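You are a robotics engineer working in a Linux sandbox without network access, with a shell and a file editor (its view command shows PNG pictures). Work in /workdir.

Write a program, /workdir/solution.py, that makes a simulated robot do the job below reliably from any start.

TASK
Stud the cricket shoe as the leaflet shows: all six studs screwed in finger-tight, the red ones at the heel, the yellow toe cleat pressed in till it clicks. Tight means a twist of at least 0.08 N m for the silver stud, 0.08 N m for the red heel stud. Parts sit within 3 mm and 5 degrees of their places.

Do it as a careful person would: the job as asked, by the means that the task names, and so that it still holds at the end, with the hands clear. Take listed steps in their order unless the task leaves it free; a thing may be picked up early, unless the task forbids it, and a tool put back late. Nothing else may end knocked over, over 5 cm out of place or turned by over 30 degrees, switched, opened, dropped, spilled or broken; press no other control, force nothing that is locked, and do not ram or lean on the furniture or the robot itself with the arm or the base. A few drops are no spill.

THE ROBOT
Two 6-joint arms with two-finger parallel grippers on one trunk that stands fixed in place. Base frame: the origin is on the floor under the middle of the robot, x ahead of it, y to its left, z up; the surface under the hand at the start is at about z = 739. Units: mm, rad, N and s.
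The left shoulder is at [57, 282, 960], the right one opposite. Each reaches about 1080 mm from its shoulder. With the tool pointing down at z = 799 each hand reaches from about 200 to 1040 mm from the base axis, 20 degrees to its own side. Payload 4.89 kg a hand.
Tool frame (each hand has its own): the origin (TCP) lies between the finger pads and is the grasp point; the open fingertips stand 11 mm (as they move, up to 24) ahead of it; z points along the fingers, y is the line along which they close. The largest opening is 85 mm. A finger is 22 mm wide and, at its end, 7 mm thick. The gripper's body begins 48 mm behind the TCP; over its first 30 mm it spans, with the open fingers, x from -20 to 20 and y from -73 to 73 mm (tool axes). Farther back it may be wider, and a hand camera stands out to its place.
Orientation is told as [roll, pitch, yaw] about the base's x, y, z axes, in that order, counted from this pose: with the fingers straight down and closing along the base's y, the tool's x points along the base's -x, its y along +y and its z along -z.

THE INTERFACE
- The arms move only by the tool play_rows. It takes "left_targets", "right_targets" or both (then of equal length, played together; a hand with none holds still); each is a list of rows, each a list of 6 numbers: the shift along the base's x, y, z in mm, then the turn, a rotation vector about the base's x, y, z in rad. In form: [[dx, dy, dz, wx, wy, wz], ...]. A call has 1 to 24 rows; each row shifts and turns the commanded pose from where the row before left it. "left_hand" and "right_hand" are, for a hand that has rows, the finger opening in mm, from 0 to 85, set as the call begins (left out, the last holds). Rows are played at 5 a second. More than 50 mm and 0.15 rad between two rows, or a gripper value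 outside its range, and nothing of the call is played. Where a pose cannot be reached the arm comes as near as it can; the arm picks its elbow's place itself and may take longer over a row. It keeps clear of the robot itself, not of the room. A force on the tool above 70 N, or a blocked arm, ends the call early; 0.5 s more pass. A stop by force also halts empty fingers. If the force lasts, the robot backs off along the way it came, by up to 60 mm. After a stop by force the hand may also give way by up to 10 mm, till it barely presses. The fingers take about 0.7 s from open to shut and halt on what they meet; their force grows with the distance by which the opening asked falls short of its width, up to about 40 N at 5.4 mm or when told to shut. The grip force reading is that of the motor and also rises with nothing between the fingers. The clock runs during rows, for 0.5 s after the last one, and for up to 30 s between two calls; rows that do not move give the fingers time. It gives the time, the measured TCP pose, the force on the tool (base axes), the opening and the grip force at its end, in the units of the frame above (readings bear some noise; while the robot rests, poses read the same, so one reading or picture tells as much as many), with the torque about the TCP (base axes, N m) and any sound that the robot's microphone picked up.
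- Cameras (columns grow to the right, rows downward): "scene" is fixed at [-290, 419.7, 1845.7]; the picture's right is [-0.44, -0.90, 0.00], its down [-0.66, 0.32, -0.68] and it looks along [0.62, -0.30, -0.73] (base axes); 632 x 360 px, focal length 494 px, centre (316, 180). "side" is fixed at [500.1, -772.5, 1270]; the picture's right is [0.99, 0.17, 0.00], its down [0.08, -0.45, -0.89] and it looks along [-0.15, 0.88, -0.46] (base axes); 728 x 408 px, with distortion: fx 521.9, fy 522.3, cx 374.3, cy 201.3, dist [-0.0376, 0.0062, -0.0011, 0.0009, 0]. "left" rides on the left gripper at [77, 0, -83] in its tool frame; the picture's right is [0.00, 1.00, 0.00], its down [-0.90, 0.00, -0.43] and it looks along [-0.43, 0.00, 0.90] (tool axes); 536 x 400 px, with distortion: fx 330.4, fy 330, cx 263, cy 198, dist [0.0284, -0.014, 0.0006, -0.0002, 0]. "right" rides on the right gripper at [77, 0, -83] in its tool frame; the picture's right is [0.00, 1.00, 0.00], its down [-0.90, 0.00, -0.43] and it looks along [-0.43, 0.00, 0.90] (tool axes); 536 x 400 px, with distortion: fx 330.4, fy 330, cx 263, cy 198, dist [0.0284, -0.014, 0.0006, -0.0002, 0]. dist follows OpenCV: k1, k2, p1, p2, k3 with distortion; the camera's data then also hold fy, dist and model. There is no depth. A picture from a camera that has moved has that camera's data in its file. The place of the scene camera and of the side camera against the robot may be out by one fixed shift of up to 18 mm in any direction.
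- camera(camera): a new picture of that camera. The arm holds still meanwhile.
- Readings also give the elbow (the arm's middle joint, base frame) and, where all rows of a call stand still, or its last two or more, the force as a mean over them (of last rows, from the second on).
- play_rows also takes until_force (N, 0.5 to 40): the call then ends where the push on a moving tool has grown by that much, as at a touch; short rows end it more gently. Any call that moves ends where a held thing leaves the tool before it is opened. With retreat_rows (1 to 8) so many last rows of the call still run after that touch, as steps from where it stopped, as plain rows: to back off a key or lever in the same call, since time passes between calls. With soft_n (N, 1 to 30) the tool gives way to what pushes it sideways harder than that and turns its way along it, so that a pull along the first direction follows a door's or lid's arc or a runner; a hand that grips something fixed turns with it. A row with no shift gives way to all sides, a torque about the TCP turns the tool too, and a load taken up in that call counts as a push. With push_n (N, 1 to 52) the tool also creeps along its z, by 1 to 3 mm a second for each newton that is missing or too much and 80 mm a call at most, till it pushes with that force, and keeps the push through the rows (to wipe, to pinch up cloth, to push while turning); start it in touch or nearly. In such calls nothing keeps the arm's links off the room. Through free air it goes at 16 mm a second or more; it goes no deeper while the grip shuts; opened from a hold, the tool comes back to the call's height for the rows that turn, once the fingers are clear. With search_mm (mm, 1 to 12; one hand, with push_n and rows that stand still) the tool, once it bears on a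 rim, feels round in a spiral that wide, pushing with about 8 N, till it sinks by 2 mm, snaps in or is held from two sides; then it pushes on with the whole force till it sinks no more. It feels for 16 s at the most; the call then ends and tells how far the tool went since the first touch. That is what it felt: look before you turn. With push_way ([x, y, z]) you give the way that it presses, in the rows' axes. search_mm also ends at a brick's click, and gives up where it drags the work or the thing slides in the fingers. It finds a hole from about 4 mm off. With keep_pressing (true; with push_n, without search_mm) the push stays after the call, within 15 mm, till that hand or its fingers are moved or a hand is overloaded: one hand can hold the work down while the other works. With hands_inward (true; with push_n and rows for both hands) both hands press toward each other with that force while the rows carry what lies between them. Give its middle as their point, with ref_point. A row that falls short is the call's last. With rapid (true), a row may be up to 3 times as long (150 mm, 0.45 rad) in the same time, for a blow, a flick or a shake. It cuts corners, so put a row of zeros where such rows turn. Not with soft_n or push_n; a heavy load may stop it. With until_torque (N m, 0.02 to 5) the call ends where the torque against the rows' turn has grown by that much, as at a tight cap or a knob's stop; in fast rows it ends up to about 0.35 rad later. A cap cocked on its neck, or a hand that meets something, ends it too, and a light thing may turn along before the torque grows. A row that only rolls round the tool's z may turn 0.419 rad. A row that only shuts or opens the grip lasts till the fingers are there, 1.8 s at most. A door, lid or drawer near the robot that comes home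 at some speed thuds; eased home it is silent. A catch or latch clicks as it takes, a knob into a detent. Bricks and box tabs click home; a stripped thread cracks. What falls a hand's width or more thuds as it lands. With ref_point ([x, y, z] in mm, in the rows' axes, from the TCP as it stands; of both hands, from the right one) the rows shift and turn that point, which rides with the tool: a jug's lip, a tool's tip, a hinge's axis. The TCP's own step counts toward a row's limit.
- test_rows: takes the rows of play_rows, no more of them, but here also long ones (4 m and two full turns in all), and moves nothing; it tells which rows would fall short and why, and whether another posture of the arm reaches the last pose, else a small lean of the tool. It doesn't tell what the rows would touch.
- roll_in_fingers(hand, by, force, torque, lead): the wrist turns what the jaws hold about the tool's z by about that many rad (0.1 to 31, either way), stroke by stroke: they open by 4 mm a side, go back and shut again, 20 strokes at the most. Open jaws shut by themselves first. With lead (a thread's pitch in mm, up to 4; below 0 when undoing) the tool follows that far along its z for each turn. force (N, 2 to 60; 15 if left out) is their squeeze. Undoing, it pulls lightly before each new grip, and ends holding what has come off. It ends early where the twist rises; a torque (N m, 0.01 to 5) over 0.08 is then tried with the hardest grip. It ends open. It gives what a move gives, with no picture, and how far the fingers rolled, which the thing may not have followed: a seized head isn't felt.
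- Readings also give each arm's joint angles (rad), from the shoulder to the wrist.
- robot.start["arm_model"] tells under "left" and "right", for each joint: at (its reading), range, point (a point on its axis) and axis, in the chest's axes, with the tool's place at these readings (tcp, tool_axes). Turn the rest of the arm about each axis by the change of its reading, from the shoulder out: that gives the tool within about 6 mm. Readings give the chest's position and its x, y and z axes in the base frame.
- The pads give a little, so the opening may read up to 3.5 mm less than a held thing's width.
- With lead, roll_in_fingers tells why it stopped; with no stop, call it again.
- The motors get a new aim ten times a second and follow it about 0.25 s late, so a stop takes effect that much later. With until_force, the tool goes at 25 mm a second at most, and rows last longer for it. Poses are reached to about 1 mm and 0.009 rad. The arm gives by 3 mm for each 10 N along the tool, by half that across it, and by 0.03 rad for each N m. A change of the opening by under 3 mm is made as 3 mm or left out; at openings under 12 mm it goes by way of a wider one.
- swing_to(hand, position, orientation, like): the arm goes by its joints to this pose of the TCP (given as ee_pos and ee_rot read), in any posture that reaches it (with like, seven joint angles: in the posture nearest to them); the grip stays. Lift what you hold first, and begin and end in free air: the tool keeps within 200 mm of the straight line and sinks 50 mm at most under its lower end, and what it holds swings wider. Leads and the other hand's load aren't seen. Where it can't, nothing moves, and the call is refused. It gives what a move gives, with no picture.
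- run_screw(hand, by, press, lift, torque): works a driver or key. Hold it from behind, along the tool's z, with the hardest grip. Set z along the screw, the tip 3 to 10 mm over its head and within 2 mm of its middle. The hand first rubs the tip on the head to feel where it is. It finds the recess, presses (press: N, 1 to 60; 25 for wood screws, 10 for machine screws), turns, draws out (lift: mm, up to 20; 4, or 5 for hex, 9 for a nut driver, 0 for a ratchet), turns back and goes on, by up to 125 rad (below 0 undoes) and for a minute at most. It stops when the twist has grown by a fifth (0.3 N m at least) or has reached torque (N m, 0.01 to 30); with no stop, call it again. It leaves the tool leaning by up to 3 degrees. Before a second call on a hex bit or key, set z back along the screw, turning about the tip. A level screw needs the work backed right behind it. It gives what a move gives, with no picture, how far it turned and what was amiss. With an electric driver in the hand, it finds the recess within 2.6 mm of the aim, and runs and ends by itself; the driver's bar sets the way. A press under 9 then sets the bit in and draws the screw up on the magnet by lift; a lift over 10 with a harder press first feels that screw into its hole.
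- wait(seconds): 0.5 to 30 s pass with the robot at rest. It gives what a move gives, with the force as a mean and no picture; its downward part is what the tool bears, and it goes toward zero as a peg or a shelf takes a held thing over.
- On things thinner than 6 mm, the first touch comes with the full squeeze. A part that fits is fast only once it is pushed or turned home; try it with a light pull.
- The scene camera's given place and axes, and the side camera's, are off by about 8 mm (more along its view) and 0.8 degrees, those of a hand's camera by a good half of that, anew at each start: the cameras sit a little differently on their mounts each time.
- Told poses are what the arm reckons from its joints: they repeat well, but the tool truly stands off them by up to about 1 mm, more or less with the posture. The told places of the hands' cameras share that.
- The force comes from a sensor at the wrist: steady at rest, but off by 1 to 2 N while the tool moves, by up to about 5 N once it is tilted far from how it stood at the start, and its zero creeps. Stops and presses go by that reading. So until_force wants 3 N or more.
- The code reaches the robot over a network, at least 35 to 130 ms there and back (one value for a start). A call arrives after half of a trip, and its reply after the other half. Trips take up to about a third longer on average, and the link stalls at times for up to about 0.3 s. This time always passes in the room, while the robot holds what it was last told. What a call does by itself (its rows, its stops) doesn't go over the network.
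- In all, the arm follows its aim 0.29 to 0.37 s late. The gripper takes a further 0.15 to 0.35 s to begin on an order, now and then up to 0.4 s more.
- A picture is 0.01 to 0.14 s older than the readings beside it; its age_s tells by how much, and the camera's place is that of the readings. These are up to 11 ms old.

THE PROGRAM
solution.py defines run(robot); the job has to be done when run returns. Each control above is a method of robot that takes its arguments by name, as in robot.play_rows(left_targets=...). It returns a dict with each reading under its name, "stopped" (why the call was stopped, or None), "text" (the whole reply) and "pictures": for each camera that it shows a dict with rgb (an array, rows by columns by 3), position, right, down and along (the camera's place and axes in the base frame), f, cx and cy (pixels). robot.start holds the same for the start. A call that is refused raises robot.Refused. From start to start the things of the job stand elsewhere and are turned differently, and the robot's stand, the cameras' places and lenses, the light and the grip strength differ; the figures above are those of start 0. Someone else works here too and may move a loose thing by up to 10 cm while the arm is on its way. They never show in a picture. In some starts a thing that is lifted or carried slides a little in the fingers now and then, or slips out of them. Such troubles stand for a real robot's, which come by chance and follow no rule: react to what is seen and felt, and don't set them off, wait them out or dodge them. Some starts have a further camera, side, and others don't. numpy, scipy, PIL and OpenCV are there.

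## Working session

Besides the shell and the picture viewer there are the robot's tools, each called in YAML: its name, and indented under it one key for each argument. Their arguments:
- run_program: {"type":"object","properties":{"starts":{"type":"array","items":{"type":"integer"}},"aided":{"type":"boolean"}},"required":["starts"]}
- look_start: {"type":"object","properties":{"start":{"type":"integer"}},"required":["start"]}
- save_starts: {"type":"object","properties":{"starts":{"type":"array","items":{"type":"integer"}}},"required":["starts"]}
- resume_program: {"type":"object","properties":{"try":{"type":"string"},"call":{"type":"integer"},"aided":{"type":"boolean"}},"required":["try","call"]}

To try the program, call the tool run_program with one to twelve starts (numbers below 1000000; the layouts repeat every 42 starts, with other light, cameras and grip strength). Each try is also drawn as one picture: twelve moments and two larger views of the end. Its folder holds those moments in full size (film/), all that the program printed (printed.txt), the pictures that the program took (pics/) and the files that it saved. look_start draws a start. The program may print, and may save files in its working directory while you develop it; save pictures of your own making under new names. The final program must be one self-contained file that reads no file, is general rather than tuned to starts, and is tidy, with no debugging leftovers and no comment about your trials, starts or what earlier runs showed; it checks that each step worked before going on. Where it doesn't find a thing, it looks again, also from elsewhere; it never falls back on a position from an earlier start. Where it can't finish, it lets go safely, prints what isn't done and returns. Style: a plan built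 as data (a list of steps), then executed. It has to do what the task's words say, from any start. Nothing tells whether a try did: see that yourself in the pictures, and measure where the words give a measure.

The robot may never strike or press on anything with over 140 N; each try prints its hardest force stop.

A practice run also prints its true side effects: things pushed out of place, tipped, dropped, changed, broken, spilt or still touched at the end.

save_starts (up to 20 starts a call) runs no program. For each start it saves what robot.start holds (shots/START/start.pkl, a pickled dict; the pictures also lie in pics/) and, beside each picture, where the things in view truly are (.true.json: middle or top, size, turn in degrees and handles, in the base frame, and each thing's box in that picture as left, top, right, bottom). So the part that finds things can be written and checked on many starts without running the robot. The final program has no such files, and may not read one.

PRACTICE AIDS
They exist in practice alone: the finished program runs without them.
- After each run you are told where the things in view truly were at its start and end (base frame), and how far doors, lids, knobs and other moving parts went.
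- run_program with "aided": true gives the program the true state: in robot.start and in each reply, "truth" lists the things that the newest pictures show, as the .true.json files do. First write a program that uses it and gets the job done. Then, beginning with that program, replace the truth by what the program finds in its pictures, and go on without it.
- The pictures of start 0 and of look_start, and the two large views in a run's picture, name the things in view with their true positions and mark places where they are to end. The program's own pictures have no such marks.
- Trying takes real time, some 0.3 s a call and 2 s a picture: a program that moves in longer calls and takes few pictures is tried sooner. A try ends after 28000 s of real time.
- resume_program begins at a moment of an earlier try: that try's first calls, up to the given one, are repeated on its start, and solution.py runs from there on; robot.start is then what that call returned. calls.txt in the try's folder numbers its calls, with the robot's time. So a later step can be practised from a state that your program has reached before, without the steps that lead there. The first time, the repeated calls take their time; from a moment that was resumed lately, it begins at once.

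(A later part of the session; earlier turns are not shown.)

```bash
cd /workdir && cat src/a_base.py src/b_world.py
```

```text
"""Stud a cricket shoe: screw in four silver and two red studs, then press in the toe cleat.

Everything is found with the hand cameras, which are first calibrated on the shoe's sockets.
A part that lies on its side is stood up before it is fitted. Lengths are in mm, angles in
rad, and a pose is a 4 x 4 matrix in the base frame.
"""
import heapq
from collections import namedtuple
from dataclasses import dataclass
from functools import lru_cache
from itertools import combinations, permutations, product

import cv2
import numpy as np
from scipy import ndimage
from scipy.optimize import least_squares
from scipy.spatial.transform import Rotation
from scipy.stats import theilslopes

# ---------------------------------------------------------------- shapes of the things

# The shoe's frame lies on the table under the middle of the sockets, with x toward the toe.
SOCKETS = {
    "near ball": (6.99, -29.44), "far ball": (6.41, 31.45),
    "near front": (54.91, -27.0), "far front": (54.38, 26.93),
    "near heel": (-109.87, -23.63), "far heel": (-110.33, 22.34),
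    "toe": (97.52, -0.64),
}
SOCKET_HEIGHT = 172.0
SOCKET_POINTS = np.array([(*xy, SOCKET_HEIGHT) for xy in SOCKETS.values()])
SHANK_PATCH = (-51.0, 1.0)
# Along the shoe: x, half the width, height of the underside.
SHOE_SECTIONS = np.array([(-153, 8, 110), (-145, 26, 80), (-125, 40, 50), (-100, 44, 45),
                          (-40, 44, 45), (0, 50, 65), (40, 53, 90), (80, 46, 105),
                          (105, 31, 112), (121, 10, 120)], float)
STAND_PLATE = ((-65.5, 0.0), (160.0, 100.0, 11.0))
PLATE_BOLTS = [(x, y, 13.0) for x in (-65.0, 65.0) for y in (-36.0, 36.0)]
BLOCK_LENGTHS, BLOCK_WIDTH, BLOCK_HEIGHT, HOLE_PITCH = (175.0, 130.0), 44.0, 18.0, 45.0
TALLEST_THING, LEAFLET_SLOPE = 275.0, 2.1
ROUGH_TABLE_Z = 739.0

# A part is a stack of pieces, each (from, to, radius there, radius here), measured from the
# tip of its stem. A stud's third piece is six-sided, with that radius at its corners.
Shape = namedtuple("Shape", "pieces threaded resting_tilts")
STUD_BASE = [(0, 5.5, 2.3, 2.3), (5.5, 7, 8.85, 8.85), (7, 16, 8.66, 8.66)]
SHAPES = {
    "silver": Shape(np.array(STUD_BASE + [(16, 19.3, 6.8, 5)]), True, np.radians([0, 37, 99, 127, 180])),
    "red": Shape(np.array(STUD_BASE + [(16, 24.3, 6.7, 4.7)]), True, np.radians([0, 37, 99, 113, 180])),
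    "yellow": Shape(np.array([(0, 5, 2.4, 2.4), (5, 14.8, 7.3, 7.3), (14.8, 18, 7.3, 4.9)]), False,
                    np.radians([0, 43, 90, 126, 180])),
}
WAIST = 11.5        # from the tip of a part's stem to where it is held

TIP = 24.3          # fingertips ahead of the TCP when the jaws are nearly shut
PAD = 11.0          # half the width of a finger pad
WIDEST_OPENING = 85.0
EMPTY = 12.0        # jaws that shut further than this hold no part
UP = np.array([0.0, 0.0, 1.0])
FINGERS_DOWN = np.diag([-1.0, 1.0, -1.0])


class Trouble(Exception):
    """A step did not go as planned; it may be tried again."""


# ---------------------------------------------------------------- geometry

def norm(v):
    return np.linalg.norm(v, axis=-1)


def unit(v):
    return v / np.maximum(norm(v), 1e-9)[..., None]


def dot(a, b):
    return np.sum(a * b, axis=-1)


def wrap(angle, period=2 * np.pi):
    return (angle + period / 2) % period - period / 2


def heading(angle):
    return np.stack([np.cos(angle), np.sin(angle), np.zeros_like(angle)], axis=-1)


def grid(*axes):
    """All combinations of the axes' values, one to a row."""
    return np.stack(np.meshgrid(*axes, indexing="ij"), axis=-1).reshape(-1, len(axes)).astype(float)


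def square(half, step):
    """Rows and columns of level points around the origin."""
    offsets = np.arange(-half, half + step / 2, step)
    return grid(offsets, offsets, [0]).reshape(len(offsets), len(offsets), 3)


def turn(vector):
    vector = np.array(vector, float)
    return Rotation.from_rotvec(vector.reshape(-1, 3)).as_matrix().reshape(vector.shape + (3,))


def turn_between(start, end):
    """Rotation vectors, in base axes, that take poses `start` to poses `end`."""
    return Rotation.from_matrix(end[..., :3, :3] @ np.swapaxes(start[..., :3, :3], -1, -2)).as_rotvec()


def swing(start, end):
    """The smallest rotation vector that takes one direction to another."""
    axis = np.cross(start, end)
    return unit(axis) * np.arctan2(norm(axis), dot(start, end))[..., None]


def pose(position=(0, 0, 0), axes=np.eye(3)):
    position = np.asarray(position, float)
    result = np.zeros(np.broadcast_shapes(position.shape[:-1], axes.shape[:-2]) + (4, 4))
    result[..., :3, :3], result[..., :3, 3], result[..., 3, 3] = axes, position, 1
    return result


def yawed(position, yaw):
    return pose(position, turn(np.multiply.outer(yaw, UP)))


def shifted(frame, by):
    return pose(frame[..., :3, 3] + by, frame[..., :3, :3])


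def place_of(frame):
    return frame[..., :3, 3]


def apply(frame, points):
    """Points (n x 3) of a frame, or of each of many frames, in the frame's parent."""
    return np.asarray(points, float) @ np.swapaxes(frame[..., :3, :3], -1, -2) + frame[..., None, :3, 3]


def within(frame, points):
    """Points of the parent as seen in one frame."""
    return (points - frame[:3, 3]) @ frame[:3, :3]


def box_distance(frame, size, points):
    """Distance from points to a box that stands on its frame's origin."""
    excess = np.abs(within(frame, points) - UP * size[2] / 2) - np.asarray(size) / 2
    return norm(np.maximum(excess, 0)) + np.minimum(excess.max(axis=-1), 0)


def outline_distance(frame, size, points):
    """The same as seen from above."""
    excess = np.abs(within(frame, points)[..., :2]) - np.asarray(size[:2]) / 2
    return norm(np.maximum(excess, 0)) + np.minimum(excess.max(axis=-1), 0)


# ---------------------------------------------------------------- the robot's own shape

ARM_BASE = np.array([60.0, -420.0, 960.0])      # of the right arm; the left is its mirror image
UPPER_ARM, FOREARM, WRIST_OFFSET, WRIST_LINK, TOOL_LENGTH = 425.0, 392.0, 134.0, 100.0, 242.0
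JOINT_RANGE = np.array([(-2.0, 2.0), (-1.3, 1.85), (0.16, 2.7), (0.3, 4.3), (0.3, 2.53), (-2.98, 2.98)])
JOINT_RESERVE = np.array([0.1, 0.1, 0.12, 0.1, 0.03, 0.12])
LINK_RADII = np.array([60, 62, 70, 48, 48, 50, 75, 75, 62, 80], float)
TRUNK = [(pose((60, 0, 700)), (230, 1080, 100)), (pose((-35, 0, 700)), (80, 80, 700)),
         (pose((0, 0, 1380)), (200, 260, 200)),
         (pose((60, 420, 700)), (150, 150, 340)), (pose((60, -420, 700)), (150, 150, 340))]
CAMERA_MOUNT = pose((77.0, 0, -82.6), turn((0, -0.4445, 0)) @ turn((0, 0, np.pi / 2)))
# Straight edges of the wide open fingers that their camera sees against the background.
FINGER_EDGES = np.array([np.multiply(ends, (1, sign, 1)) for sign in (1, -1) for ends in (
    [(-5, 42.6, 11.35), (5, 42.6, 11.35)], [(-11, 42.6, -14), (-11, 42.6, 2)], [(9.6, 44.2, 9.6), (9.6, 47.8, 9.6)])])


def mirror(side):
    return np.array([1.0, 1.0 if side == "right" else -1.0, 1.0])


def solve_arm(side, tools):
    """For tool poses: joint angles, centres of balls that cover the links, and reachability."""
    flip = mirror(side)
    x, z = tools[..., :3, 0] * flip, tools[..., :3, 2] * flip
    wrist = place_of(tools) * flip - TOOL_LENGTH * z - ARM_BASE
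    radius = np.maximum(norm(wrist[..., :2]), WRIST_OFFSET)
    pan = np.arctan2(wrist[..., 1], wrist[..., 0]) - np.arcsin(WRIST_OFFSET / radius)
    ahead, aside = heading(pan), heading(pan + np.pi / 2)
    link = unit(np.cross(z, aside))
    bend = wrist - WRIST_LINK * link
    out, high = dot(bend, ahead), bend[..., 2]
    elbow = np.arccos(np.clip((out ** 2 + high ** 2 - UPPER_ARM ** 2 - FOREARM ** 2)
                              / (2 * UPPER_ARM * FOREARM), -1, 1))
    lift = np.arctan2(out, high) - np.arctan2(FOREARM * np.sin(elbow), UPPER_ARM + FOREARM * np.cos(elbow))
    joints = np.stack([pan, lift, elbow, lift + elbow + np.arctan2(link[..., 2], dot(link, ahead)),
                       np.arccos(np.clip(dot(z, aside), -1, 1)),
                       np.arctan2(dot(np.cross(x, link), z), -dot(link, x))], axis=-1)
    knee = UPPER_ARM * (np.sin(lift)[..., None] * ahead + np.cos(lift)[..., None] * UP)
    end, offset = bend - 127 * aside, WRIST_OFFSET * aside
    balls = [wrist, bend] + [end + (knee - end) * t for t in (0, 0.25, 0.5, 0.75, 1)]
    balls += [knee + offset, knee / 2 + offset, offset]
    reachable = np.all((joints > JOINT_RANGE[:, 0]) & (joints < JOINT_RANGE[:, 1]), axis=-1) & (radius > 220)
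    return joints, (np.stack(balls, axis=-2) + ARM_BASE) * flip, reachable


def hand_shape(opening):
    """Balls (x, y, z, radius) in the tool frame that cover the hand; the fingertips are points."""
    half = opening / 2
    tip = TIP - np.interp(opening, (18, 30, 50, 85), (0, 0.8, 3.3, 13.3))
    finger = [(x, half + y, tip - z, 0) for x, y, z in
              product(np.linspace(-PAD, PAD, 5), (0, 7), (0, 6, 13, 21, 30))]
    finger += [(x, half + 13.5, tip - z, 0) for x, z in product((-7.5, 0, 7.5), (5, 13, 21, 30))]
    finger += [(0, half + 8, tip - 48, 18), (0, half + 24, tip - 50, 12), (0, half / 2 + 43, -50, 13),
               (0, 60 + half / 6, -73, 13), (0, half / 2 + 10, -48, 21), (0, 22, -78, 26)]
    body = [(0, 0, -122, 45), (0, 0, -155, 43), (0, 0, -195, 45), (-43, 0, -95, 24),
            (-43, 0, -113, 24), (81, 0, -102, 24), (55, 0, -118, 14)]
    return np.vstack([finger, np.multiply(finger, (1, -1, 1, 1)), body])


# ---------------------------------------------------------------- pictures

class View:
    """A picture together with its camera's lens and pose."""

    def __init__(self, picture, tool=None, opening=None):
        self.rgb = np.asarray(picture["rgb"], np.float32)
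        self.lens = np.array([[picture["f"], 0, picture["cx"]],
                              [0, picture.get("fy", picture["f"]), picture["cy"]], [0, 0, 1]])
        self.distortion = np.array(picture.get("dist", np.zeros(5)), float)
        axes = np.array([picture["right"], picture["down"], picture["along"]], float).T
        self.told = pose(picture["position"], Rotation.from_matrix(axes).as_matrix())
        self.frame = self.told
        self.tool, self.opening = tool, opening

    def project(self, points, frame=None):
        local = within(self.frame if frame is None else frame, points)
        depth = np.maximum(local[..., 2], 1.0)
        x, y = np.clip(local[..., 0] / depth, -1.3, 1.3), np.clip(local[..., 1] / depth, -1.3, 1.3)
        k1, k2, p1, p2, k3 = self.distortion
        r2 = x * x + y * y
        gain = 1 + r2 * (k1 + r2 * (k2 + r2 * k3)) + 2 * (p1 * y + p2 * x)
        return np.stack([self.lens[0, 0] * (x * gain + p2 * r2) + self.lens[0, 2],
                         self.lens[1, 1] * (y * gain + p1 * r2) + self.lens[1, 2]], axis=-1)

    def rays(self, pixels):
        pixels = np.array(pixels, float).reshape(-1, 1, 2)
        flat = cv2.undistortPoints(pixels, self.lens, self.distortion).reshape(-1, 2)
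        return unit(np.c_[flat, np.ones(len(flat))] @ self.frame[:3, :3].T)

    def on_level(self, pixels, z):
        rays, eye = self.rays(pixels), place_of(self.frame)
        return eye + rays * ((z - eye[2]) / np.minimum(rays[:, 2], -1e-3))[:, None]

    def sample(self, image, points):
        """Values of an image made from this picture at points (rows x columns x 3); 0 outside."""
        return cv2.remap(np.asarray(image, np.float32), self.project(points).astype(np.float32),
                         None, cv2.INTER_LINEAR)


# ---------------------------------------------------------------- what is in the way

class Field:
    """Distance to the filled cells of a grid."""

    def __init__(self, corner, step, filled):
        self.corner, self.step = np.asarray(corner, float), step
        self.table = (ndimage.distance_transform_edt(~filled) * step).astype(np.float32)

    def __call__(self, points):
        cells = np.rint((points - self.corner) / self.step).astype(int)
        inside = np.clip(cells, 0, np.array(self.table.shape) - 1)
        above = np.maximum(cells[..., 2] - inside[..., 2], 0) * self.step
        return self.table[inside[..., 0], inside[..., 1], inside[..., 2]] + above


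def shoe_field():
    x, y, z = np.ogrid[-260:230:2.5, -160:160:2.5, 0:280:2.5]
    along, half_width, underside = SHOE_SECTIONS.T
    filled = ((np.abs(y) <= np.interp(x, along, half_width, left=-1, right=-1))
              & (z >= np.interp(x, along, underside)) & (z <= SOCKET_HEIGHT - 4))
    post = (np.abs(x + 70) < 35) & (np.abs(y) < 18) & (z < 60)
    return Field((-260, -160, 0), 2.5, filled | post)


@dataclass(eq=False)
class Part:
    """A stud or cleat. Its frame lies at its waist, with z toward the head and x across two flats."""
    kind: str
    frame: np.ndarray
    failures: int = 0
    handled: bool = False

    @property
    def centre(self):
        return place_of(self.frame)

    @property
    def axis(self):
        return self.frame[:3, 2]

    @property
    def tilt(self):
        return np.arccos(np.clip(self.axis[2], -1, 1))


class World:
    """What is known of the table and the things on it."""

    def __init__(self):
        self.shoe = None            # the shoe's frame
        self.shoe_field = shoe_field()
        self.clutter = None         # Field of the things that don't belong to the job
        self.table_edge = None      # a frame on the table's front edge, y pointing inward
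        self.blocks = []            # (frame, size)
        self.parts = []             # loose studs and cleats
        self.fitted = {}            # socket name: part
        self.empty_places = []      # where a part seemed to be and a close look showed none
        self.caution = 1.0          # scales the margins that are kept to the shoe and the clutter

    @property
    def table_z(self):
        return ROUGH_TABLE_Z + 15 if self.shoe is None else self.shoe[2, 3]

    def boxes(self):
        middle, size = STAND_PLATE
        return [(self.shoe @ pose((*middle, 0)), size)] + self.blocks

    def knows(self, spot, skip=None):
        """Whether a spot in the pictures is one of the known loose parts."""
        return any(part is not skip and norm(part.centre - spot.centre) < 14 for part in self.parts)

    def room(self, points, skip=None):
        """Distance from points to the things on the table, less a margin that suits each."""
        if self.clutter is None:
            return np.where(points[..., 0] > 180, points[..., 2] - self.table_z - TALLEST_THING, 1e3)
        local = within(self.shoe, points)
        room = np.minimum(self.shoe_field(local) - 5 * self.caution, self.clutter(local) - 12 * self.caution)
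        for frame, size in self.boxes():
            room = np.minimum(room, box_distance(frame, size, points) - 1)
        for part in (*self.parts, *self.fitted.values()):
            if part is not skip:
                room = np.minimum(room, norm(points - part.centre) - 13)
        return room

    def in_sight(self, eyes, target):
        """Whether the lines from the eyes to a target are free."""
< truncated lines 342-358 >
...be aimed into the table; the arm yields
OTHER = {"left": "right", "right": "left"}


def rest_pose(side):
    return pose(np.array([390.0, -500.0, 1200.0]) * mirror(side), FINGERS_DOWN)


def backed(tools, far=BACK_OFF):
    return shifted(tools, UP * LIFT - far * tools[..., :3, 2])


def lean_and_spin(tool):
    lean = swing(-UP, tool[:3, 2])
    rest = turn(lean).T @ tool[:3, :3] @ FINGERS_DOWN
    return lean, np.arctan2(rest[1, 0], rest[0, 0])


def leaning(lean, spin):
    return turn(lean) @ turn(np.multiply.outer(spin, UP)) @ FINGERS_DOWN


def rows_between(starts, ends):
    return np.concatenate([place_of(ends) - place_of(starts), turn_between(starts, ends)], axis=-1)


def moved(start, rows):
    return pose(place_of(start) + rows[..., :3], turn(rows[..., 3:]) @ start[:3, :3])


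def nearest_on(way, tool):
    """The pose on a way that lies nearest to a tool pose."""
    scale = np.repeat([1, 100], 3)
    rows, rests = rows_between(way[:-1], way[1:]) * scale, rows_between(way[:-1], tool) * scale
    done = rows * np.clip(dot(rests, rows) / (dot(rows, rows) + 1e-9), 0, 1)[:, None]
    row = norm(rests - done).argmin()
    return moved(way[row], done[row] / scale)


class Body:
    """The link to the robot, with its latest readings and what it has heard."""

    def __init__(self, robot):
        self.robot, self.readings, self.sounds = robot, robot.start, ""

    def call(self, control, **arguments):
        try:
            reply = getattr(self.robot, control)(**arguments)
        except self.robot.Refused as refusal:
            raise Trouble(f"{control} was refused: {refusal}") from refusal
        if "left_ee_pos" in reply:
            self.readings = reply
        self.sounds += str(reply.get("heard", ""))
        return reply

    def tool(self, side):
        axes = Rotation.from_euler("xyz", self.readings[f"{side}_ee_rot"]).as_matrix() @ FINGERS_DOWN
        return pose(self.readings[f"{side}_ee_pos"], axes)


class Arm:
    def __init__(self, body, world, side):
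        self.body, self.world, self.side = body, world, side
        self.mount_error = np.eye(4)    # where the camera truly sits, in its told frame
        self.shoe = None                # the shoe's frame as this arm reckons it
        self.table_colour = None        # as this hand's camera sees it
        self.aim = self.tool            # the commanded pose, from which the next row counts
        self.is_down = False            # whether the fingertips are down at the table or a socket
        self.load = None                # the part between the fingers, in the tool's frame
        self.random = np.random.default_rng(1)

    @property
    def tool(self):
        return self.body.tool(self.side)

    @property
    def opening(self):
        return self.reading("gripper_width")

    def reading(self, name):
        return np.asarray(self.body.readings[f"{self.side}_{name}"], float)

    # What can be reached.

    def at_ease(self, tools):
        """Whether poses are reached with some travel left in every joint."""
        joints, _, reachable = solve_arm(self.side, tools)
        return reachable & np.all(np.abs(joints[..., None] - JOINT_RANGE).min(axis=-1) > JOINT_RESERVE, axis=-1)

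    def effort(self, tools, start=None):
        """Roughly how many seconds the way to each pose takes."""
        start = self.tool if start is None else start
        change = solve_arm(self.side, tools)[0] - solve_arm(self.side, start)[0]
        return 0.2 * np.maximum(np.abs(change).max(axis=-1) / ROW_TURN,
                                norm(place_of(tools) - place_of(start)) / ROW_SHIFT)

    def room(self, tools, opening, skip=None, fingertips=True):
        """The least room that hand and arm have at each pose, once the other arm is parked."""
        shape = hand_shape(opening)
        return self.room_for(shape if fingertips else shape[shape[:, 3] > 0], tools, rest_pose(OTHER[self.side]), skip)

    def room_now(self, tools):
        """The same as things stand, with what the hand holds."""
        shape = hand_shape(self.opening)
        shape = np.vstack([shape, (*self.load.centre, 13)]) if self.load else shape
        return self.room_for(shape, tools, self.body.tool(OTHER[self.side]))

    def room_for(self, shape, tools, idle, skip=None):
        result = np.full(len(tools), -1e3)
        _, links, reachable = solve_arm(self.side, tools)
        centres = np.concatenate([apply(tools[reachable], shape[:, :3]), links[reachable, :6]], axis=1)
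        radii = np.r_[shape[:, 3], LINK_RADII[:6]]
        room = self.world.room(centres, skip) - radii
        over_table = centres[..., 2] - self.world.table_z - radii
        room = np.minimum(room, np.where(radii > 0, over_table - 0.12 * radii, (over_table + BRUSH + 0.9) * 30))
        bulky = radii > 20
        own = self.room_to_robot(centres[:, bulky], links[reachable], idle) - radii[bulky]
        result[reachable] = np.minimum(room.min(axis=1), own.min(axis=1))
        return result

    def room_to_robot(self, centres, links, idle):
        """Distance from balls of the hand, followed by six of the arm, to the rest of the robot."""
        balls = np.vstack([solve_arm(OTHER[self.side], idle)[1], apply(idle, [(0, 0, -30), (0, 0, -120)])])
        room = (norm(centres[:, :, None] - balls) - np.r_[LINK_RADII, 80, 100] - 25).min(axis=2)
        for frame, size in TRUNK:
            room = np.minimum(room, box_distance(frame, size, centres) - 15)
        to_links = norm(centres[:, :, None] - links[:, None]) - LINK_RADII
        room = np.minimum(room, to_links[:, :, 9] - 10)
        room[:, :-3] = np.minimum(room[:, :-3], to_links[:, :-3, 8] - 5)
        room[:, :-6] = np.minimum(room[:, :-6], to_links[:, :-6, 3:6].min(axis=2))
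        return room

    # Finding a way.

    def leg(self, start, end, needed):
        """Row poses of a straight way between two poses, slow where it is tight; None if it is blocked."""
        (lean0, spin0), (lean1, spin1) = lean_and_spin(start), lean_and_spin(end)
        short = wrap(spin1 - spin0)
        for spin in (short, short - np.copysign(2 * np.pi, short)):
            rows = int(np.ceil(max(norm(place_of(end) - place_of(start)) / ROW_SHIFT,
                                   np.hypot(norm(lean1 - lean0), spin) / ROW_TURN, 1)))
            while True:
                t = np.linspace(0, 1, 3 * rows + 1)
                poses = pose(place_of(start) + np.outer(t, place_of(end) - place_of(start)),
                             leaning(lean0 + np.outer(t, lean1 - lean0), spin0 + t * spin))
                if norm(turn_between(poses[:-3:3], poses[3::3])).max() <= ROW_TURN + 0.005:
                    break
                rows += 1
            joints = solve_arm(self.side, poses)[0]
            if np.abs(np.diff(joints, axis=0)).max() < 0.3:
                room = self.room_now(poses[1:-1])
                if np.all(room >= needed(poses[1:-1])):
                    return list(poses[(np.arange(len(poses)) % 3 == 0) | np.r_[False, room < 16, False]][1:])
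        return None

    def route(self, goal, margin):
        """Row poses of a free way to the goal, the quickest through scattered way points; or None."""
        start = self.aim
        ends = np.array([start, goal])
        tight = np.maximum(self.room_now(ends), -20) - 1.5

        def needed(poses):
            away = norm(place_of(poses)[:, None] - place_of(ends))
            return np.minimum((tight + away * margin / 180).min(axis=1), margin)

        direct = self.leg(start, goal, needed)
        if direct and self.fall_risk(ends).max() < 1.5:
            return direct
        scattered = [self.way_points(start, goal)] + ([self.low_points(start, goal)] if self.load else [])
        nodes = np.concatenate([ends] + [points[self.room_now(points) >= needed(points)][:70] for points in scattered])
        time = self.effort(nodes[:, None], nodes[None]) + 0.4
        time += norm(place_of(nodes)[:, None] - place_of(nodes)) / 400
        cost = time * (1 + np.add.outer(self.fall_risk(nodes), self.fall_risk(nodes)))
        ways, queue = {0: []}, [(cost[0, n] + time[n, 1], cost[0, n], n, 0) for n in range(1, len(nodes))]
        heapq.heapify(queue)
        while queue:
            _, spent, node, previous = heapq.heappop(queue)
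            leg = None if node in ways else self.leg(nodes[previous], nodes[node], needed)
            if leg and node == 1:
                return ways[previous] + leg
            if leg:
                ways[node] = ways[previous] + leg + leg[-1:]
                for following in set(range(len(nodes))) - set(ways):
                    total = spent + cost[node, following]
                    heapq.heappush(queue, (total + time[following, 1], total, following, node))
        return None

    def fall_risk(self, tools):
        """A weight for carrying a part high up or near the table's edge, where a fall would lose it."""
        if not self.load:
            return np.zeros(len(tools))
        _, inward, height = within(self.world.table_edge, place_of(tools @ self.load.frame)).T
        return 4 * ramp(height, 50, 200) + 10 * ramp(inward, 70, 0)

    def low_points(self, start, goal):
        points = self.way_points(start, goal)
        points[:, 2, 3] = min(start[2, 3], goal[2, 3]) + 12
        return pose(place_of(points), self.random.permutation(points)[:, :3, :3])

    def way_points(self, start, goal, count=240):
        (lean0, spin0), (lean1, spin1) = lean_and_spin(start), lean_and_spin(goal)
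        random = self.random
        t = np.clip(random.uniform(-0.5, 1.5, (count, 1)), 0, 1)
        wild = random.uniform(0, 1, (count, 1)) ** 2
        places = place_of(start) + t * (place_of(goal) - place_of(start))
        places += np.outer(random.uniform(0, 280, count), UP)
        places += wild * random.uniform((-260, -160, 0), (120, 160, 100), (count, 3))
        leans = (lean0 + t * (lean1 - lean0)) * (1 - wild)
        spins = np.where(t[:, 0] < 0.5, spin0, spin1) + wild[:, 0] * random.uniform(-1.5, 1.5, count)
        backed = [shifted(end, way * far) for end in (start, goal)
                  for way in (UP, -end[:3, 2]) for far in (50, 120, 200)]
        return np.concatenate([backed, pose(places, leaning(leans, spins))])

    # Moving.

    def follow(self, poses, **options):
        """Moves through poses, one to a row; tells whether a force or torque that was asked for stopped it."""
        for first in range(0, len(poses), 24):
            way = np.array([self.aim, *poses[first:first + 24]])
            way[:, :3, 3] = place_of(way).round(1)      # the robot takes shifts in tenths of a mm
            options[f"{self.side}_targets"] = rows_between(way[:-1], way[1:]).tolist()
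            stopped = self.body.call("play_rows", **options)["stopped"]
            if stopped:
                self.aim = nearest_on(way, self.tool) if "row's line" in stopped else self.tool
                if "asked" not in stopped:
                    raise Trouble(f"the {self.side} hand was stopped: {stopped}")
                return True
            self.aim = way[-1]
        return False

    def grip(self, opening):
        self.follow([self.aim], **{f"{self.side}_hand": float(opening)})
        return self.opening

    def travel(self, goal):
        way = self.route(goal, 22.0) or self.route(goal, 10.0) or self.route(goal, 2.0)
        if not way:
            raise Trouble(f"the {self.side} hand has no free way")
        self.follow(way + [goal])
        if norm(place_of(self.tool) - place_of(goal)) > 4:
            self.aim = self.tool
            raise Trouble(f"the {self.side} hand did not get to its aim")
        self.aim = moved(self.aim, 0.25 * rows_between(self.aim, self.tool))   # keeps the reckoning from drifting

    def glide(self, goal, step=12.0, **options):
        """A straight move in rows of the given length."""
        row = rows_between(self.aim, goal)
        count = int(np.ceil(max(norm(row[:3]) / step, norm(row[3:]) / ROW_TURN, 1)))
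        return self.follow([*moved(self.aim, np.outer(np.arange(1, count + 1) / count, row)), goal], **options)

    def come_down(self, goal, beyond=0.0):
        """Goes to just over a goal and feels its way down; tells whether it touched something."""
        self.is_down = True
        if self.glide(shifted(goal, UP * LIFT), until_force=6):
            raise Trouble(f"the {self.side} hand met something on its way in")
        return self.glide(shifted(goal, -UP * beyond), 0.8, until_force=3.5)

    def withdraw(self):
        self.follow([shifted(self.aim, UP * 2)] + [backed(self.aim, BACK_OFF * k / 3) for k in (0, 0, 1, 2, 3)])
        self.is_down = False

    def release(self):
        """Lets go of the part, notes where it was left, and backs off."""
        part = self.load
        self.grip(np.ptp(apply(part.frame, part_outline(part.kind))[:, 1]) + 9)
        self.load, part.frame = None, self.tool @ part.frame
        self.withdraw()

    def feel(self, point):
        """The torque on the resting tool about the upright through a point, as a mean of some readings."""
        samples = []
        for _ in range(3):
            self.body.call("wait", seconds=0.5)
            lever = (place_of(self.tool) - point) / 1000
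            samples.append(self.reading("torque")[2] + np.cross(lever, self.reading("mean force"))[2])
        return np.mean(samples)

    def look(self):
        view = View(self.body.call("camera", camera=self.side)["pictures"][self.side], self.tool, self.opening)
        view.frame = view.told @ self.mount_error
        return view

    def look_from(self, tools, cost):
        """Looks from one of the poses that cost least; gives its index and the view."""
        if not len(tools):
            raise Trouble(f"the {self.side} hand has nowhere to look from")
        best = np.argmin(cost + self.random.uniform(0, 0.15, len(tools)))
        self.travel(tools[best])
        return best, self.look()

    def park(self):
        if norm(place_of(self.tool) - place_of(rest_pose(self.side))) > 10:
            self.travel(rest_pose(self.side))

    def viewpoints(self, target, distances, steepest=0.9):
        """Free tool poses from which the camera sees the target, and the directions of view."""
        slant, bearing, roll, distance = grid(np.linspace(0.08, steepest, 5), np.arange(12) * np.pi / 6,
                                              np.arange(12) * np.pi / 6, distances).T
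        axes = leaning(slant[:, None] * heading(bearing), roll)
        sight = axes[:, :, 2]
        cameras = pose(target - sight * distance[:, None], axes @ turn((-0.1, 0, 0)))
        tools = cameras @ np.linalg.inv(CAMERA_MOUNT)
        room = self.room(tools, self.opening)
        good = self.at_ease(tools) & self.world.in_sight(place_of(cameras), target)
        good &= room > (30 if np.sum(good & (room > 30)) > 60 else 15)
        return tools[good], sight[good]
```

```bash
cd /workdir && cat src/g_fasten.py src/z_run.py dev/run5.py dev/build.sh dev/seg.sh dev/tr.sh
```

```text
# ---------------------------------------------------------------- screwing and pressing

LEAD = 0.8 / (2 * np.pi)    # how far a stud sinks for each rad
THREAD_ANGLE = 12 * np.pi   # a stud is home after about so much
TIGHT = 0.13                # N m: the twist that is asked for, with a margin
SEATING_TWIST = 0.21        # N m: more than the drag of the thread's last stretch
HARDEST_PRESS = 55.0        # N


class Screwing:
    """Turns the held stud, whose stem stands in its socket, clockwise till it is tight."""

    def __init__(self, arm, mouth, span):
        self.arm, self.span = arm, span
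        self.mouth = mouth + (place_of(arm.tool @ arm.load.frame) - mouth) * (0.5, 0.5, 0)
        self.start = pose(np.r_[arm.tool[:2, 3], arm.aim[2, 3]] - self.mouth, arm.aim[:3, :3])
        self.earlier = 0.0      # how far the stud was turned before this stroke

    @property
    def angle(self):
        """How far the hand is turned from the start of its stroke."""
        return (0.3 - turn_between(self.start, self.arm.aim)[2]) % (2 * np.pi) - 0.3

    @property
    def turned(self):
        return self.earlier + self.angle

    @property
    def quick(self):
        """The turn in a row while the thread runs free; less where a leaning hand swings wide."""
        return 0.4 - 0.4 * norm(self.start[:2, 2])

    def turn(self, by, step, **options):
        angles = self.angle + np.linspace(0, by, int(abs(by) / step) + 2)[1:]
        sunk = LEAD * np.clip(self.earlier + angles, self.turned, THREAD_ANGLE + 2)
        return self.arm.follow(yawed(self.mouth - np.outer(sunk, UP), -angles) @ self.start,
                               rapid=step > ROW_TURN, **options)

    def shut(self):
        if self.arm.grip(0) < EMPTY:
            raise Trouble("the stud is gone from its socket")

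    def reach_back(self):
        """Lets go, turns back by whole flats and takes hold again."""
        back = (self.angle + 0.05) // (np.pi / 3) * np.pi / 3
        self.arm.grip(STROKE_OPENING)
        self.turn(-back, self.quick)
        self.earlier += back
        self.shut()

    def holds(self):
        """Tries with a light pull whether the thread has taken."""
        arm, aim = self.arm, self.arm.aim
        arm.follow([aim] * 2)
        force, height = arm.reading("mean force")[2], arm.tool[2, 3]
        arm.follow([shifted(aim, UP * lift) for lift in (1, 2, 3, 4, 4, 4, 4)])
        pull, rise = force - arm.reading("mean force")[2], arm.tool[2, 3] - height
        arm.glide(aim, 1.5)
        return pull > 3.5 and rise < 1.3

    def is_tight(self):
        """Gives the stud a last nudge and lets go; tells whether that took away enough of a twist."""
        arm = self.arm
        self.turn(0.03, 0.05)
        held = arm.feel(self.mouth)
        arm.grip(STROKE_OPENING)
        twist = held - arm.feel(self.mouth)
        say("TWIST", round(twist, 2), "after", round(self.turned, 2))
        return twist > (TIGHT if self.turned > THREAD_ANGLE + 0.15 else SEATING_TWIST)

    def begin(self):
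        """Starts the thread; where it doesn't take, turns back and bears down a little more."""
        for _ in range(3):
            self.turn(min(self.span, 2 * np.pi / 3), 0.12, until_torque=0.2)
            if self.holds():
                return
            self.turn(-self.angle, 0.12)
            self.start = shifted(self.start, -0.6 * UP)
        raise Trouble("the stud's thread did not take")

    def finish(self):
        self.shut()
        while self.turned < 1.5 * THREAD_ANGLE:
            if self.angle > self.span - 0.04:
                self.reach_back()
            free = THREAD_ANGLE - 1.0 - self.turned
            by, step = (free, self.quick) if free > 0.1 else (np.inf, 0.04)
            if self.turn(min(self.span - self.angle, by), step, until_torque=0.15):
                if self.is_tight():
                    return self.arm.release()
                self.shut()
        raise Trouble("the stud does not get tight")


class Pressing:
    """Presses the held cleat, whose stem stands in its socket, home."""

    def __init__(self, arm, mouth):
        self.arm, self.mouth = arm, mouth
        arm.body.sounds = ""

    @property
    def clicked(self):
        return any(sound in self.arm.body.sounds for sound in ("snap", "click"))

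    def begin(self):
        """Pushes the stem in as far as it goes easily, and lets go."""
        arm, aim = self.arm, self.arm.aim
        arm.glide(shifted(aim, -2 * UP), 1.0)
        sunk = WAIST - (place_of(arm.tool @ arm.load.frame) - self.mouth)[2]
        arm.glide(shifted(aim, UP), 1.0)
        if sunk < 1.5 and not self.clicked:
            raise Trouble("the cleat's stem is not in its socket")
        arm.release()

    def finish(self):
        """Pushes straight down on the cleat with the shut fingertips, harder and harder till it clicks."""
        arm, axes = self.arm, self.arm.aim[:3, :3]
        lowest = axes @ (PAD * np.clip(-10 * axes[2, 0], -1, 1), 0, TIP)
        touch = pose(self.mouth + UP * (SHAPES["yellow"].pieces[-1, 1] - WAIST + SEATED) - lowest, axes)
        arm.grip(0)
        arm.travel(backed(touch))
        free = arm.reading("force")
        arm.come_down(touch, beyond=3)
        for _ in range(20):
            push = arm.reading("force") - free
            arm.glide(shifted(arm.aim, push * (0.15, 0.15, 0) - 2.5 * UP), 1.0)
            if self.clicked and push[2] > 8 or push[2] > HARDEST_PRESS - 8:
                break
        arm.glide(shifted(touch, UP), 2.5)
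        arm.withdraw()
        arm.grip(STROKE_OPENING)
        if not self.clicked:
            raise Trouble("the cleat did not click")


# ---------------------------------------------------------------- the plan

Step = namedtuple("Step", "what action arguments tries")
LEAFLET = [("silver", "far ball"), ("silver", "far front"), ("silver", "near ball"), ("silver", "near front"),
           ("red", "far heel"), ("red", "near heel"), ("yellow", "toe")]


def build_plan():
    plan = [Step("find the shoe", Job.find_shoe, (), 2),
            Step("survey with the left hand", Job.survey, ("left",), 4),
            Step("survey with the right hand", Job.survey, ("right",), 4),
            Step("map the table", Job.map_table, (), 1)]
    for kind, socket in LEAFLET:
        thing, fasten = ("stud", "tighten") if SHAPES[kind].threaded else ("cleat", "press home")
        plan += [Step(f"set a {kind} {thing} in the {socket} socket", Job.set_in, (kind, socket), 16),
                 Step(f"{fasten} the {socket} {thing}", Job.fasten, (), 3),
                 Step(f"inspect the {socket} {thing}", Job.inspect, (socket,), 2)]
    return plan + [Step("clear the hands", Job.clear_hands, (), 4)]


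def attempt(job, step):
    for _ in range(step.tries):
        try:
            step.action(job, *step.arguments)
            return True
        except Trouble as trouble:
            print(f"Trying to {step.what}: {trouble}.")
    return False


def run(robot):
    job, (*work, finish) = Job(robot), build_plan()
    while work and attempt(job, work[0]):
        work.pop(0)
    undone = work if attempt(job, finish) else work + [finish]
    print("Not done: " + "; ".join(step.what for step in undone) if undone else "The shoe is studded.")

_fit=Job.set_in
def _f(job,kind,socket):
    say("=====",socket,job.body.readings["t"]); return _fit(job,kind,socket)
Job.set_in=_f
_take=Job.take
def _t(job,pick,part):
    truth_near(job,part.centre); g=pick.grasp
    say("PICK",pick.arm.side,"lean %.0f put lean %.0f to tilt %.0f cost %.1f open %.0f"%(np.degrees(np.arccos(-g.tool[2,2].clip(-1,1))),np.degrees(g.lean),np.degrees(Part("",g.rested).tilt),pick.cost,pick.opening),within(job.world.shoe,part.centre)); _take(job,pick,part)
Job.take=_t
_offer=Job.offer
def _o(job,socket,yaw):
    arm=job.arm; m=_offer(job,socket,yaw); say("OFFER socket shift",m-socket_mouth(arm.shoe,socket),"tip",apply(arm.tool@arm.load.frame,[-UP*WAIST])[0]-m,"pulled",place_of(arm.tool)-place_of(arm.aim)); truth_near(job,m); return m
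Job.offer=_o
_init=Job.__init__
def _i(job,robot): _init(job,robot); LOGJOB.append(job)
Job.__init__=_i; LOGJOB=[]
_print=print
def print(*a,**k):
    if "file" in k: return _print(*a,**k)
    say("PRINT",*a); SEEN.append(a)
    if len(SEEN)<5 or not a[0].startswith("Trying"): _print(a[0].replace("Trying to set a ","").replace("; the commanded pose is now the measured one","")[:130])
SEEN=[]
_run=run
def run(robot):
    try: _run(robot)
    finally: dump(LOGJOB[0])
_check=Job.check_load
def _c(job):
    try: return _check(job)
    finally: truth_near(job,place_of(job.arm.tool))
Job.check_load=_c
_search=Job.search
def _s(job):
    say("SEARCH from",within(job.world.shoe,place_of(job.arm.tool))); old=list(job.world.parts); _search(job)
    say("FOUND",[(p.kind,within(job.world.shoe,p.centre).round().tolist()) for p in job.world.parts if p not in old])
Job.search=_s
#!/bin/sh
# usage: build.sh [dev run file]
cd /workdir
cat src/[a-y]_*.py > dev/core.py
if [ -n "$1" ]; then cat dev/core.py dev/hooks.py "$@" > solution.py; else cat dev/core.py src/z_run.py > solution.py; fi
#!/bin/sh
# seg.sh run pattern occurrence before after
n=$(grep -n -E "$2" /workdir/runs/$1/trace.txt | sed -n "${3:-1}p" | cut -d: -f1)
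sed -n "$((n-${4:-0})),$((n+${5:-10}))p" /workdir/runs/$1/trace.txt | sed -E 's/ ([a-z_]+<[a-z_]+)<[a-z_<>]*/ \1/; s/stopped in (row [0-9]+) \([a-z]+ hand\): (.{22}).*/\1 \2/; s/, /,/g' | cut -c1-190
#!/bin/sh
# notes only
grep -vE '^[0-9]+ ' /workdir/runs/$1/trace.txt | cut -c1-${2:-150}
```

```bash
cd /workdir && cat src/h_job.py
```

```text
# ---------------------------------------------------------------- the job

# Overviews of the table: what to look at and from where, in the shoe's frame.
OVERVIEWS = {
    "left": [((0, -140, 10), (0, -220, 430)), ((-240, -130, 10), (-240, -150, 430)),
             ((-220, -110, 10), (-520, -110, 410))],
    "right": [((200, -90, 10), (480, -90, 410)), ((230, -90, 10), (230, -110, 430)),
              ((20, -130, 10), (40, -300, 420))],
}


class Job:
    def __init__(self, robot):
        self.body, self.world = Body(robot), World()
        self.arms = {side: Arm(self.body, self.world, side) for side in ("left", "right")}
        self.arm = self.arms["left"]    # the working arm
        self.overviews = {}             # arm: its views of the table as it was at first
        self.pick = None                # how the part in the hand was taken
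        self.fastening = None           # the Screwing or Pressing of the part that was set in last
        self.is_part_lost = False

    def use(self, arm):
        """Makes one arm the working one and gets the other out of its way."""
        self.arms[OTHER[arm.side]].park()
        self.arm = arm
        return arm

    # Looking.

    def find_shoe(self):
        """Looks for the shoe with a hand's camera, where other pictures hint at it and then all over."""
        hints = [spot_shoe(View(picture)) for picture in self.body.robot.start["pictures"].values()]
        places = [place_of(hint)[:2] for hint in hints if hint is not None][:1]
        for (x, y), arm in product(places + list(product((620, 850, 450), (0, -250, 250))), self.arms.values()):
            tools, sight = arm.viewpoints(np.array([x, y, ROUGH_TABLE_Z + SOCKET_HEIGHT]), (380, 460))
            if len(tools):
                self.world.shoe = spot_shoe(self.use(arm).look_from(tools, arm.effort(tools) + 8 * sight[:, 2])[1])
                if self.world.shoe is not None:
                    return
        raise Trouble("the shoe is not to be seen")

    def calibrate_hand(self, arm):
        """Views the sockets with the hand held in ways that differ as much as they can."""
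        sole = place_of(self.world.shoe) + UP * SOCKET_HEIGHT
        tools, sight = arm.viewpoints(sole, (280, 340, 420))
        cost = 2.5 * sight[:, 2] + norm(place_of(tools @ CAMERA_MOUNT) - sole) / 300
        views, novelty = [], np.full((3, len(tools)), [[1.6], [0.7], [0.6]])
        for _ in range(4):
            best, view = arm.look_from(tools, cost + 0.08 * arm.effort(tools) - (1, 2, 1.5) @ novelty)
            views.append(view)
            novelty = np.minimum(novelty, [norm(way - way[best]) for way in (tools[:, :3, 1], tools[:, :3, 2], sight)])
        arm.mount_error, arm.shoe = calibrate(views, self.world.shoe)
        self.world.shoe = arm.shoe
        return views

    def survey(self, side):
        """Calibrates a hand's camera and takes overviews of that hand's half of the table."""
        arm = self.use(self.arms[side])
        views = self.calibrate_hand(arm)
        for spot, eye in apply(arm.shoe, OVERVIEWS[side]):
            tools, _ = arm.viewpoints(spot, (420, 470, 530))
            if len(tools):
                cost = norm(place_of(tools @ CAMERA_MOUNT) - eye) / 80 - np.abs(tools[:, :3, 1] @ arm.shoe[:3, 0])
                views.append(arm.look_from(tools, cost + 0.1 * arm.effort(tools))[1])
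        arm.table_colour = table_chroma(views, arm.shoe)
        self.overviews[arm] = [interpret(view, arm.table_colour, arm.shoe) for view in views]

    def map_table(self):
        world, views = self.world, sum(self.overviews.values(), [])
        world.blocks = find_blocks(views, world.shoe)
        world.clutter, world.table_edge = map_clutter(views, world)
        world.parts = spot_parts(views, world)

    def search(self):
        """Takes the overviews again, and notes the parts in them that are not known yet."""
        world, views = self.world, []
        for arm in (self.arm, self.arms[OTHER[self.arm.side]]):
            self.use(arm).park()
            arm.grip(WIDEST_OPENING)
            for earlier in self.overviews[arm]:
                arm.travel(earlier.tool)
                views.append(interpret(arm.look(), arm.table_colour, arm.shoe))
        for spot in spot_newcomers(views, sum(self.overviews.values(), []), world) + spot_parts(views, world):
            if not world.knows(spot):
                spot.failures = sum(norm(place - spot.centre) < 20 for place in world.empty_places)
                world.parts.append(spot)
        self.is_part_lost = False

    def close_views(self, target, count=3):
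        """Close views of a place from directions that lie well apart, by the hand that sees it better."""
        options = []
        for arm in self.arms.values():
            tools, sight = arm.viewpoints(target, (165, 215, 280, 360), steepest=0.8)
            cost = norm(place_of(tools @ CAMERA_MOUNT) - target) / 60 + 5 * sight[:, 2]
            if len(tools) >= count:
                options.append((np.sort(cost)[:40].mean() + 10 / len(tools) - (arm is self.arm), arm, tools, sight, cost))
        if not options:
            raise Trouble("no hand can get a close view")
        _, arm, tools, sight, cost = min(options, key=lambda option: option[0])
        views = []
        for _ in range(count):
            best, view = self.use(arm).look_from(tools, cost + 0.3 * arm.effort(tools))
            views.append(interpret(view, arm.table_colour, arm.shoe))
            cost = cost + 12 * np.maximum(0.5 - norm(sight - sight[best]), 0)
        return views

    def choose_part(self, kind):
        world = self.world
        if self.is_part_lost or all(part.kind != kind for part in world.parts):
            self.search()
        parts = [part for part in world.parts if part.kind == kind]
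        if not parts:
            raise Trouble(f"no loose {kind} part is to be seen")
        return min(parts, key=lambda part: (part.failures, not part.handled, -world.room(part.centre + UP * 25, part)))

    def measure(self, part):
        """Finds from close by how a loose part lies."""
        world, views = self.world, self.close_views(part.centre)
        spots = [spot for spot in spot_parts(views, world)
                 if spot.kind == part.kind and norm(spot.centre - part.centre) < 140 and not world.knows(spot, part)]
        spot = min(spots, key=lambda spot: norm(spot.centre - part.centre), default=part)
        is_near = norm(spot.centre - part.centre) < 20
        frame, match = fit_part(views, part.kind, (spot if is_near else part).centre, world.table_z)
        if match > LEAST_MATCH:
            part.frame = at_rest(Part(part.kind, frame))
            return
        world.empty_places.append(part.centre)
        world.parts.remove(part)
        if not is_near:
            world.parts.append(spot)
        raise Trouble(f"no {part.kind} part is where one was seen")

    # Handling a part.

    def take(self, pick, part):
        arm, grasp = self.use(pick.arm), pick.grasp
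        arm.grip(pick.opening)
        arm.travel(backed(grasp.tool))
        shift, match = track(arm.look(), part, 4.0)
        if match < LEAST_TRACK or norm(shift) > 3:
            raise Trouble(f"the {part.kind} part has moved")
        goal = shifted(grasp.tool, shift)
        if arm.come_down(goal):
            if norm(place_of(arm.tool) - place_of(goal)) > 3:
                raise Trouble("the fingers met something beside the part")
            arm.glide(shifted(arm.aim, UP * 0.6))
        hold = np.linalg.inv(grasp.carried) @ grasp.rested
        hold[:3:2, 3] = within(arm.tool, part.centre + shift)[::2]
        if arm.grip(0) < EMPTY:
            raise Trouble(f"the fingers missed the {part.kind} part")
        self.world.parts.remove(part)
        part.frame, part.handled = hold, True
        arm.load, self.pick = part, pick
        arm.withdraw()

    def check_load(self):
        """Looks how the part sits between the fingers, where it may have slid, and gives that view."""
        arm, load = self.arm, self.arm.load
        view = arm.look()
        if arm.opening < EMPTY:
            raise Trouble(f"the {load.kind} part has slipped out of the fingers")
        shift, match = track(view, Part(load.kind, arm.tool @ load.frame), 5.0)
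        if match > LEAST_TRACK:
            load.frame = shifted(load.frame, shift @ arm.tool[:3, :3])
        return view

    def put_down(self, frame):
        """Puts the held part on the table so that it lies at a frame."""
        arm = self.arm
        arm.travel(backed(frame @ np.linalg.inv(arm.load.frame)))
        self.check_load()
        arm.come_down(frame @ np.linalg.inv(arm.load.frame), beyond=5)
        self.world.parts.append(arm.load)
        arm.release()

    def offer(self, socket, yaw):
        """Sets the held part's stem in a socket with a light push. Gives the place of the socket's mouth."""
        arm = self.arm
        mouth, axes = socket_mouth(arm.shoe, socket), turn(UP * yaw) @ self.pick.grasp.carried[:3, :3]

        def over(place):
            return pose(place + UP * WAIST - axes @ arm.load.centre, axes)

        arm.travel(shifted(over(mouth), UP * 22 - 14 * axes[:, 0] * (1, 1, 0)))
        view, free = self.check_load(), arm.reading("force")[2]
        pixel = socket_pixel(view, mouth, 3)
        if pixel is not None:
            eye = place_of(view.frame)
            mouth = eye + view.rays(pixel)[0] * norm(mouth - eye)
        arm.come_down(over(mouth), beyond=7)
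        while arm.reading("force")[2] - free < 1.5:
            if arm.aim[2, 3] < over(mouth)[2, 3] - 9:
                raise Trouble("the part did not touch its socket")
            arm.glide(shifted(arm.aim, -0.7 * UP))
        return mouth

    def free_hand(self):
        """Gets the working hand into free air, and a loose part that it still holds onto the table."""
        arm = self.arm
        if arm.load in self.world.fitted.values():
            arm.release()
        if arm.opening < EMPTY:
            self.is_part_lost |= arm.load is not None
            arm.load = None
        if arm.is_down:
            arm.withdraw()
        if arm.opening < EMPTY:
            arm.grip(STROKE_OPENING)
        if arm.load:
            self.put_down(resting_place(self.world, self.pick, place_of(arm.tool)))

    def pick_for_fitting(self, planner, part):
        """Takes a part with a hold that suits its socket, after as many moves on the table as that needs."""
        for _ in range(5):
            self.measure(part)
            pick = planner.fitting_pick(part, part.frame)
            if pick:
                return self.take(pick, part)
            move = planner.standing_move(part, part.frame) or planner.laying_move(part) or planner.clearing_move(part)
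            if not move:
                raise Trouble(f"no hand can get at the {part.kind} part")
            self.take(move.pick, part)
            self.put_down(move.frame)
        raise Trouble(f"the {part.kind} part will not stand")

    # Fitting a part.

    def set_in(self, kind, socket):
        self.free_hand()
        planner, part = Planner(self.world, list(self.arms.values()), socket, kind), self.choose_part(kind)
        try:
            self.pick_for_fitting(planner, part)
            stroke = planner.strokes[self.arm, self.pick.grasp.lean]
            mouth = self.offer(socket, stroke.start)
            self.fastening = Screwing(self.arm, mouth, stroke.span) if SHAPES[kind].threaded else Pressing(self.arm, mouth)
            self.fastening.begin()
        except Trouble:
            part.failures += 1
            raise
        self.world.fitted[socket] = part

    def fasten(self):
        self.fastening.finish()

    def inspect(self, socket):
        """Looks whether the part sits right down on its socket."""
        part, view = self.world.fitted[socket], self.arm.look()
        for _ in range(3):
            seated = pose(socket_mouth(self.arm.shoe, socket) + UP * SEATED, part.frame[:3, :3])
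            shift, match = track(view, Part(part.kind, seated), 5.0)
            if match > LEAST_TRACK and norm(shift) < 2:
                return
            view = self.close_views(place_of(seated) + UP * 10, 2)[-1]
        raise Trouble(f"the {part.kind} part is not seen in its place")

    def clear_hands(self):
        self.free_hand()
        self.use(self.arm).park()
```

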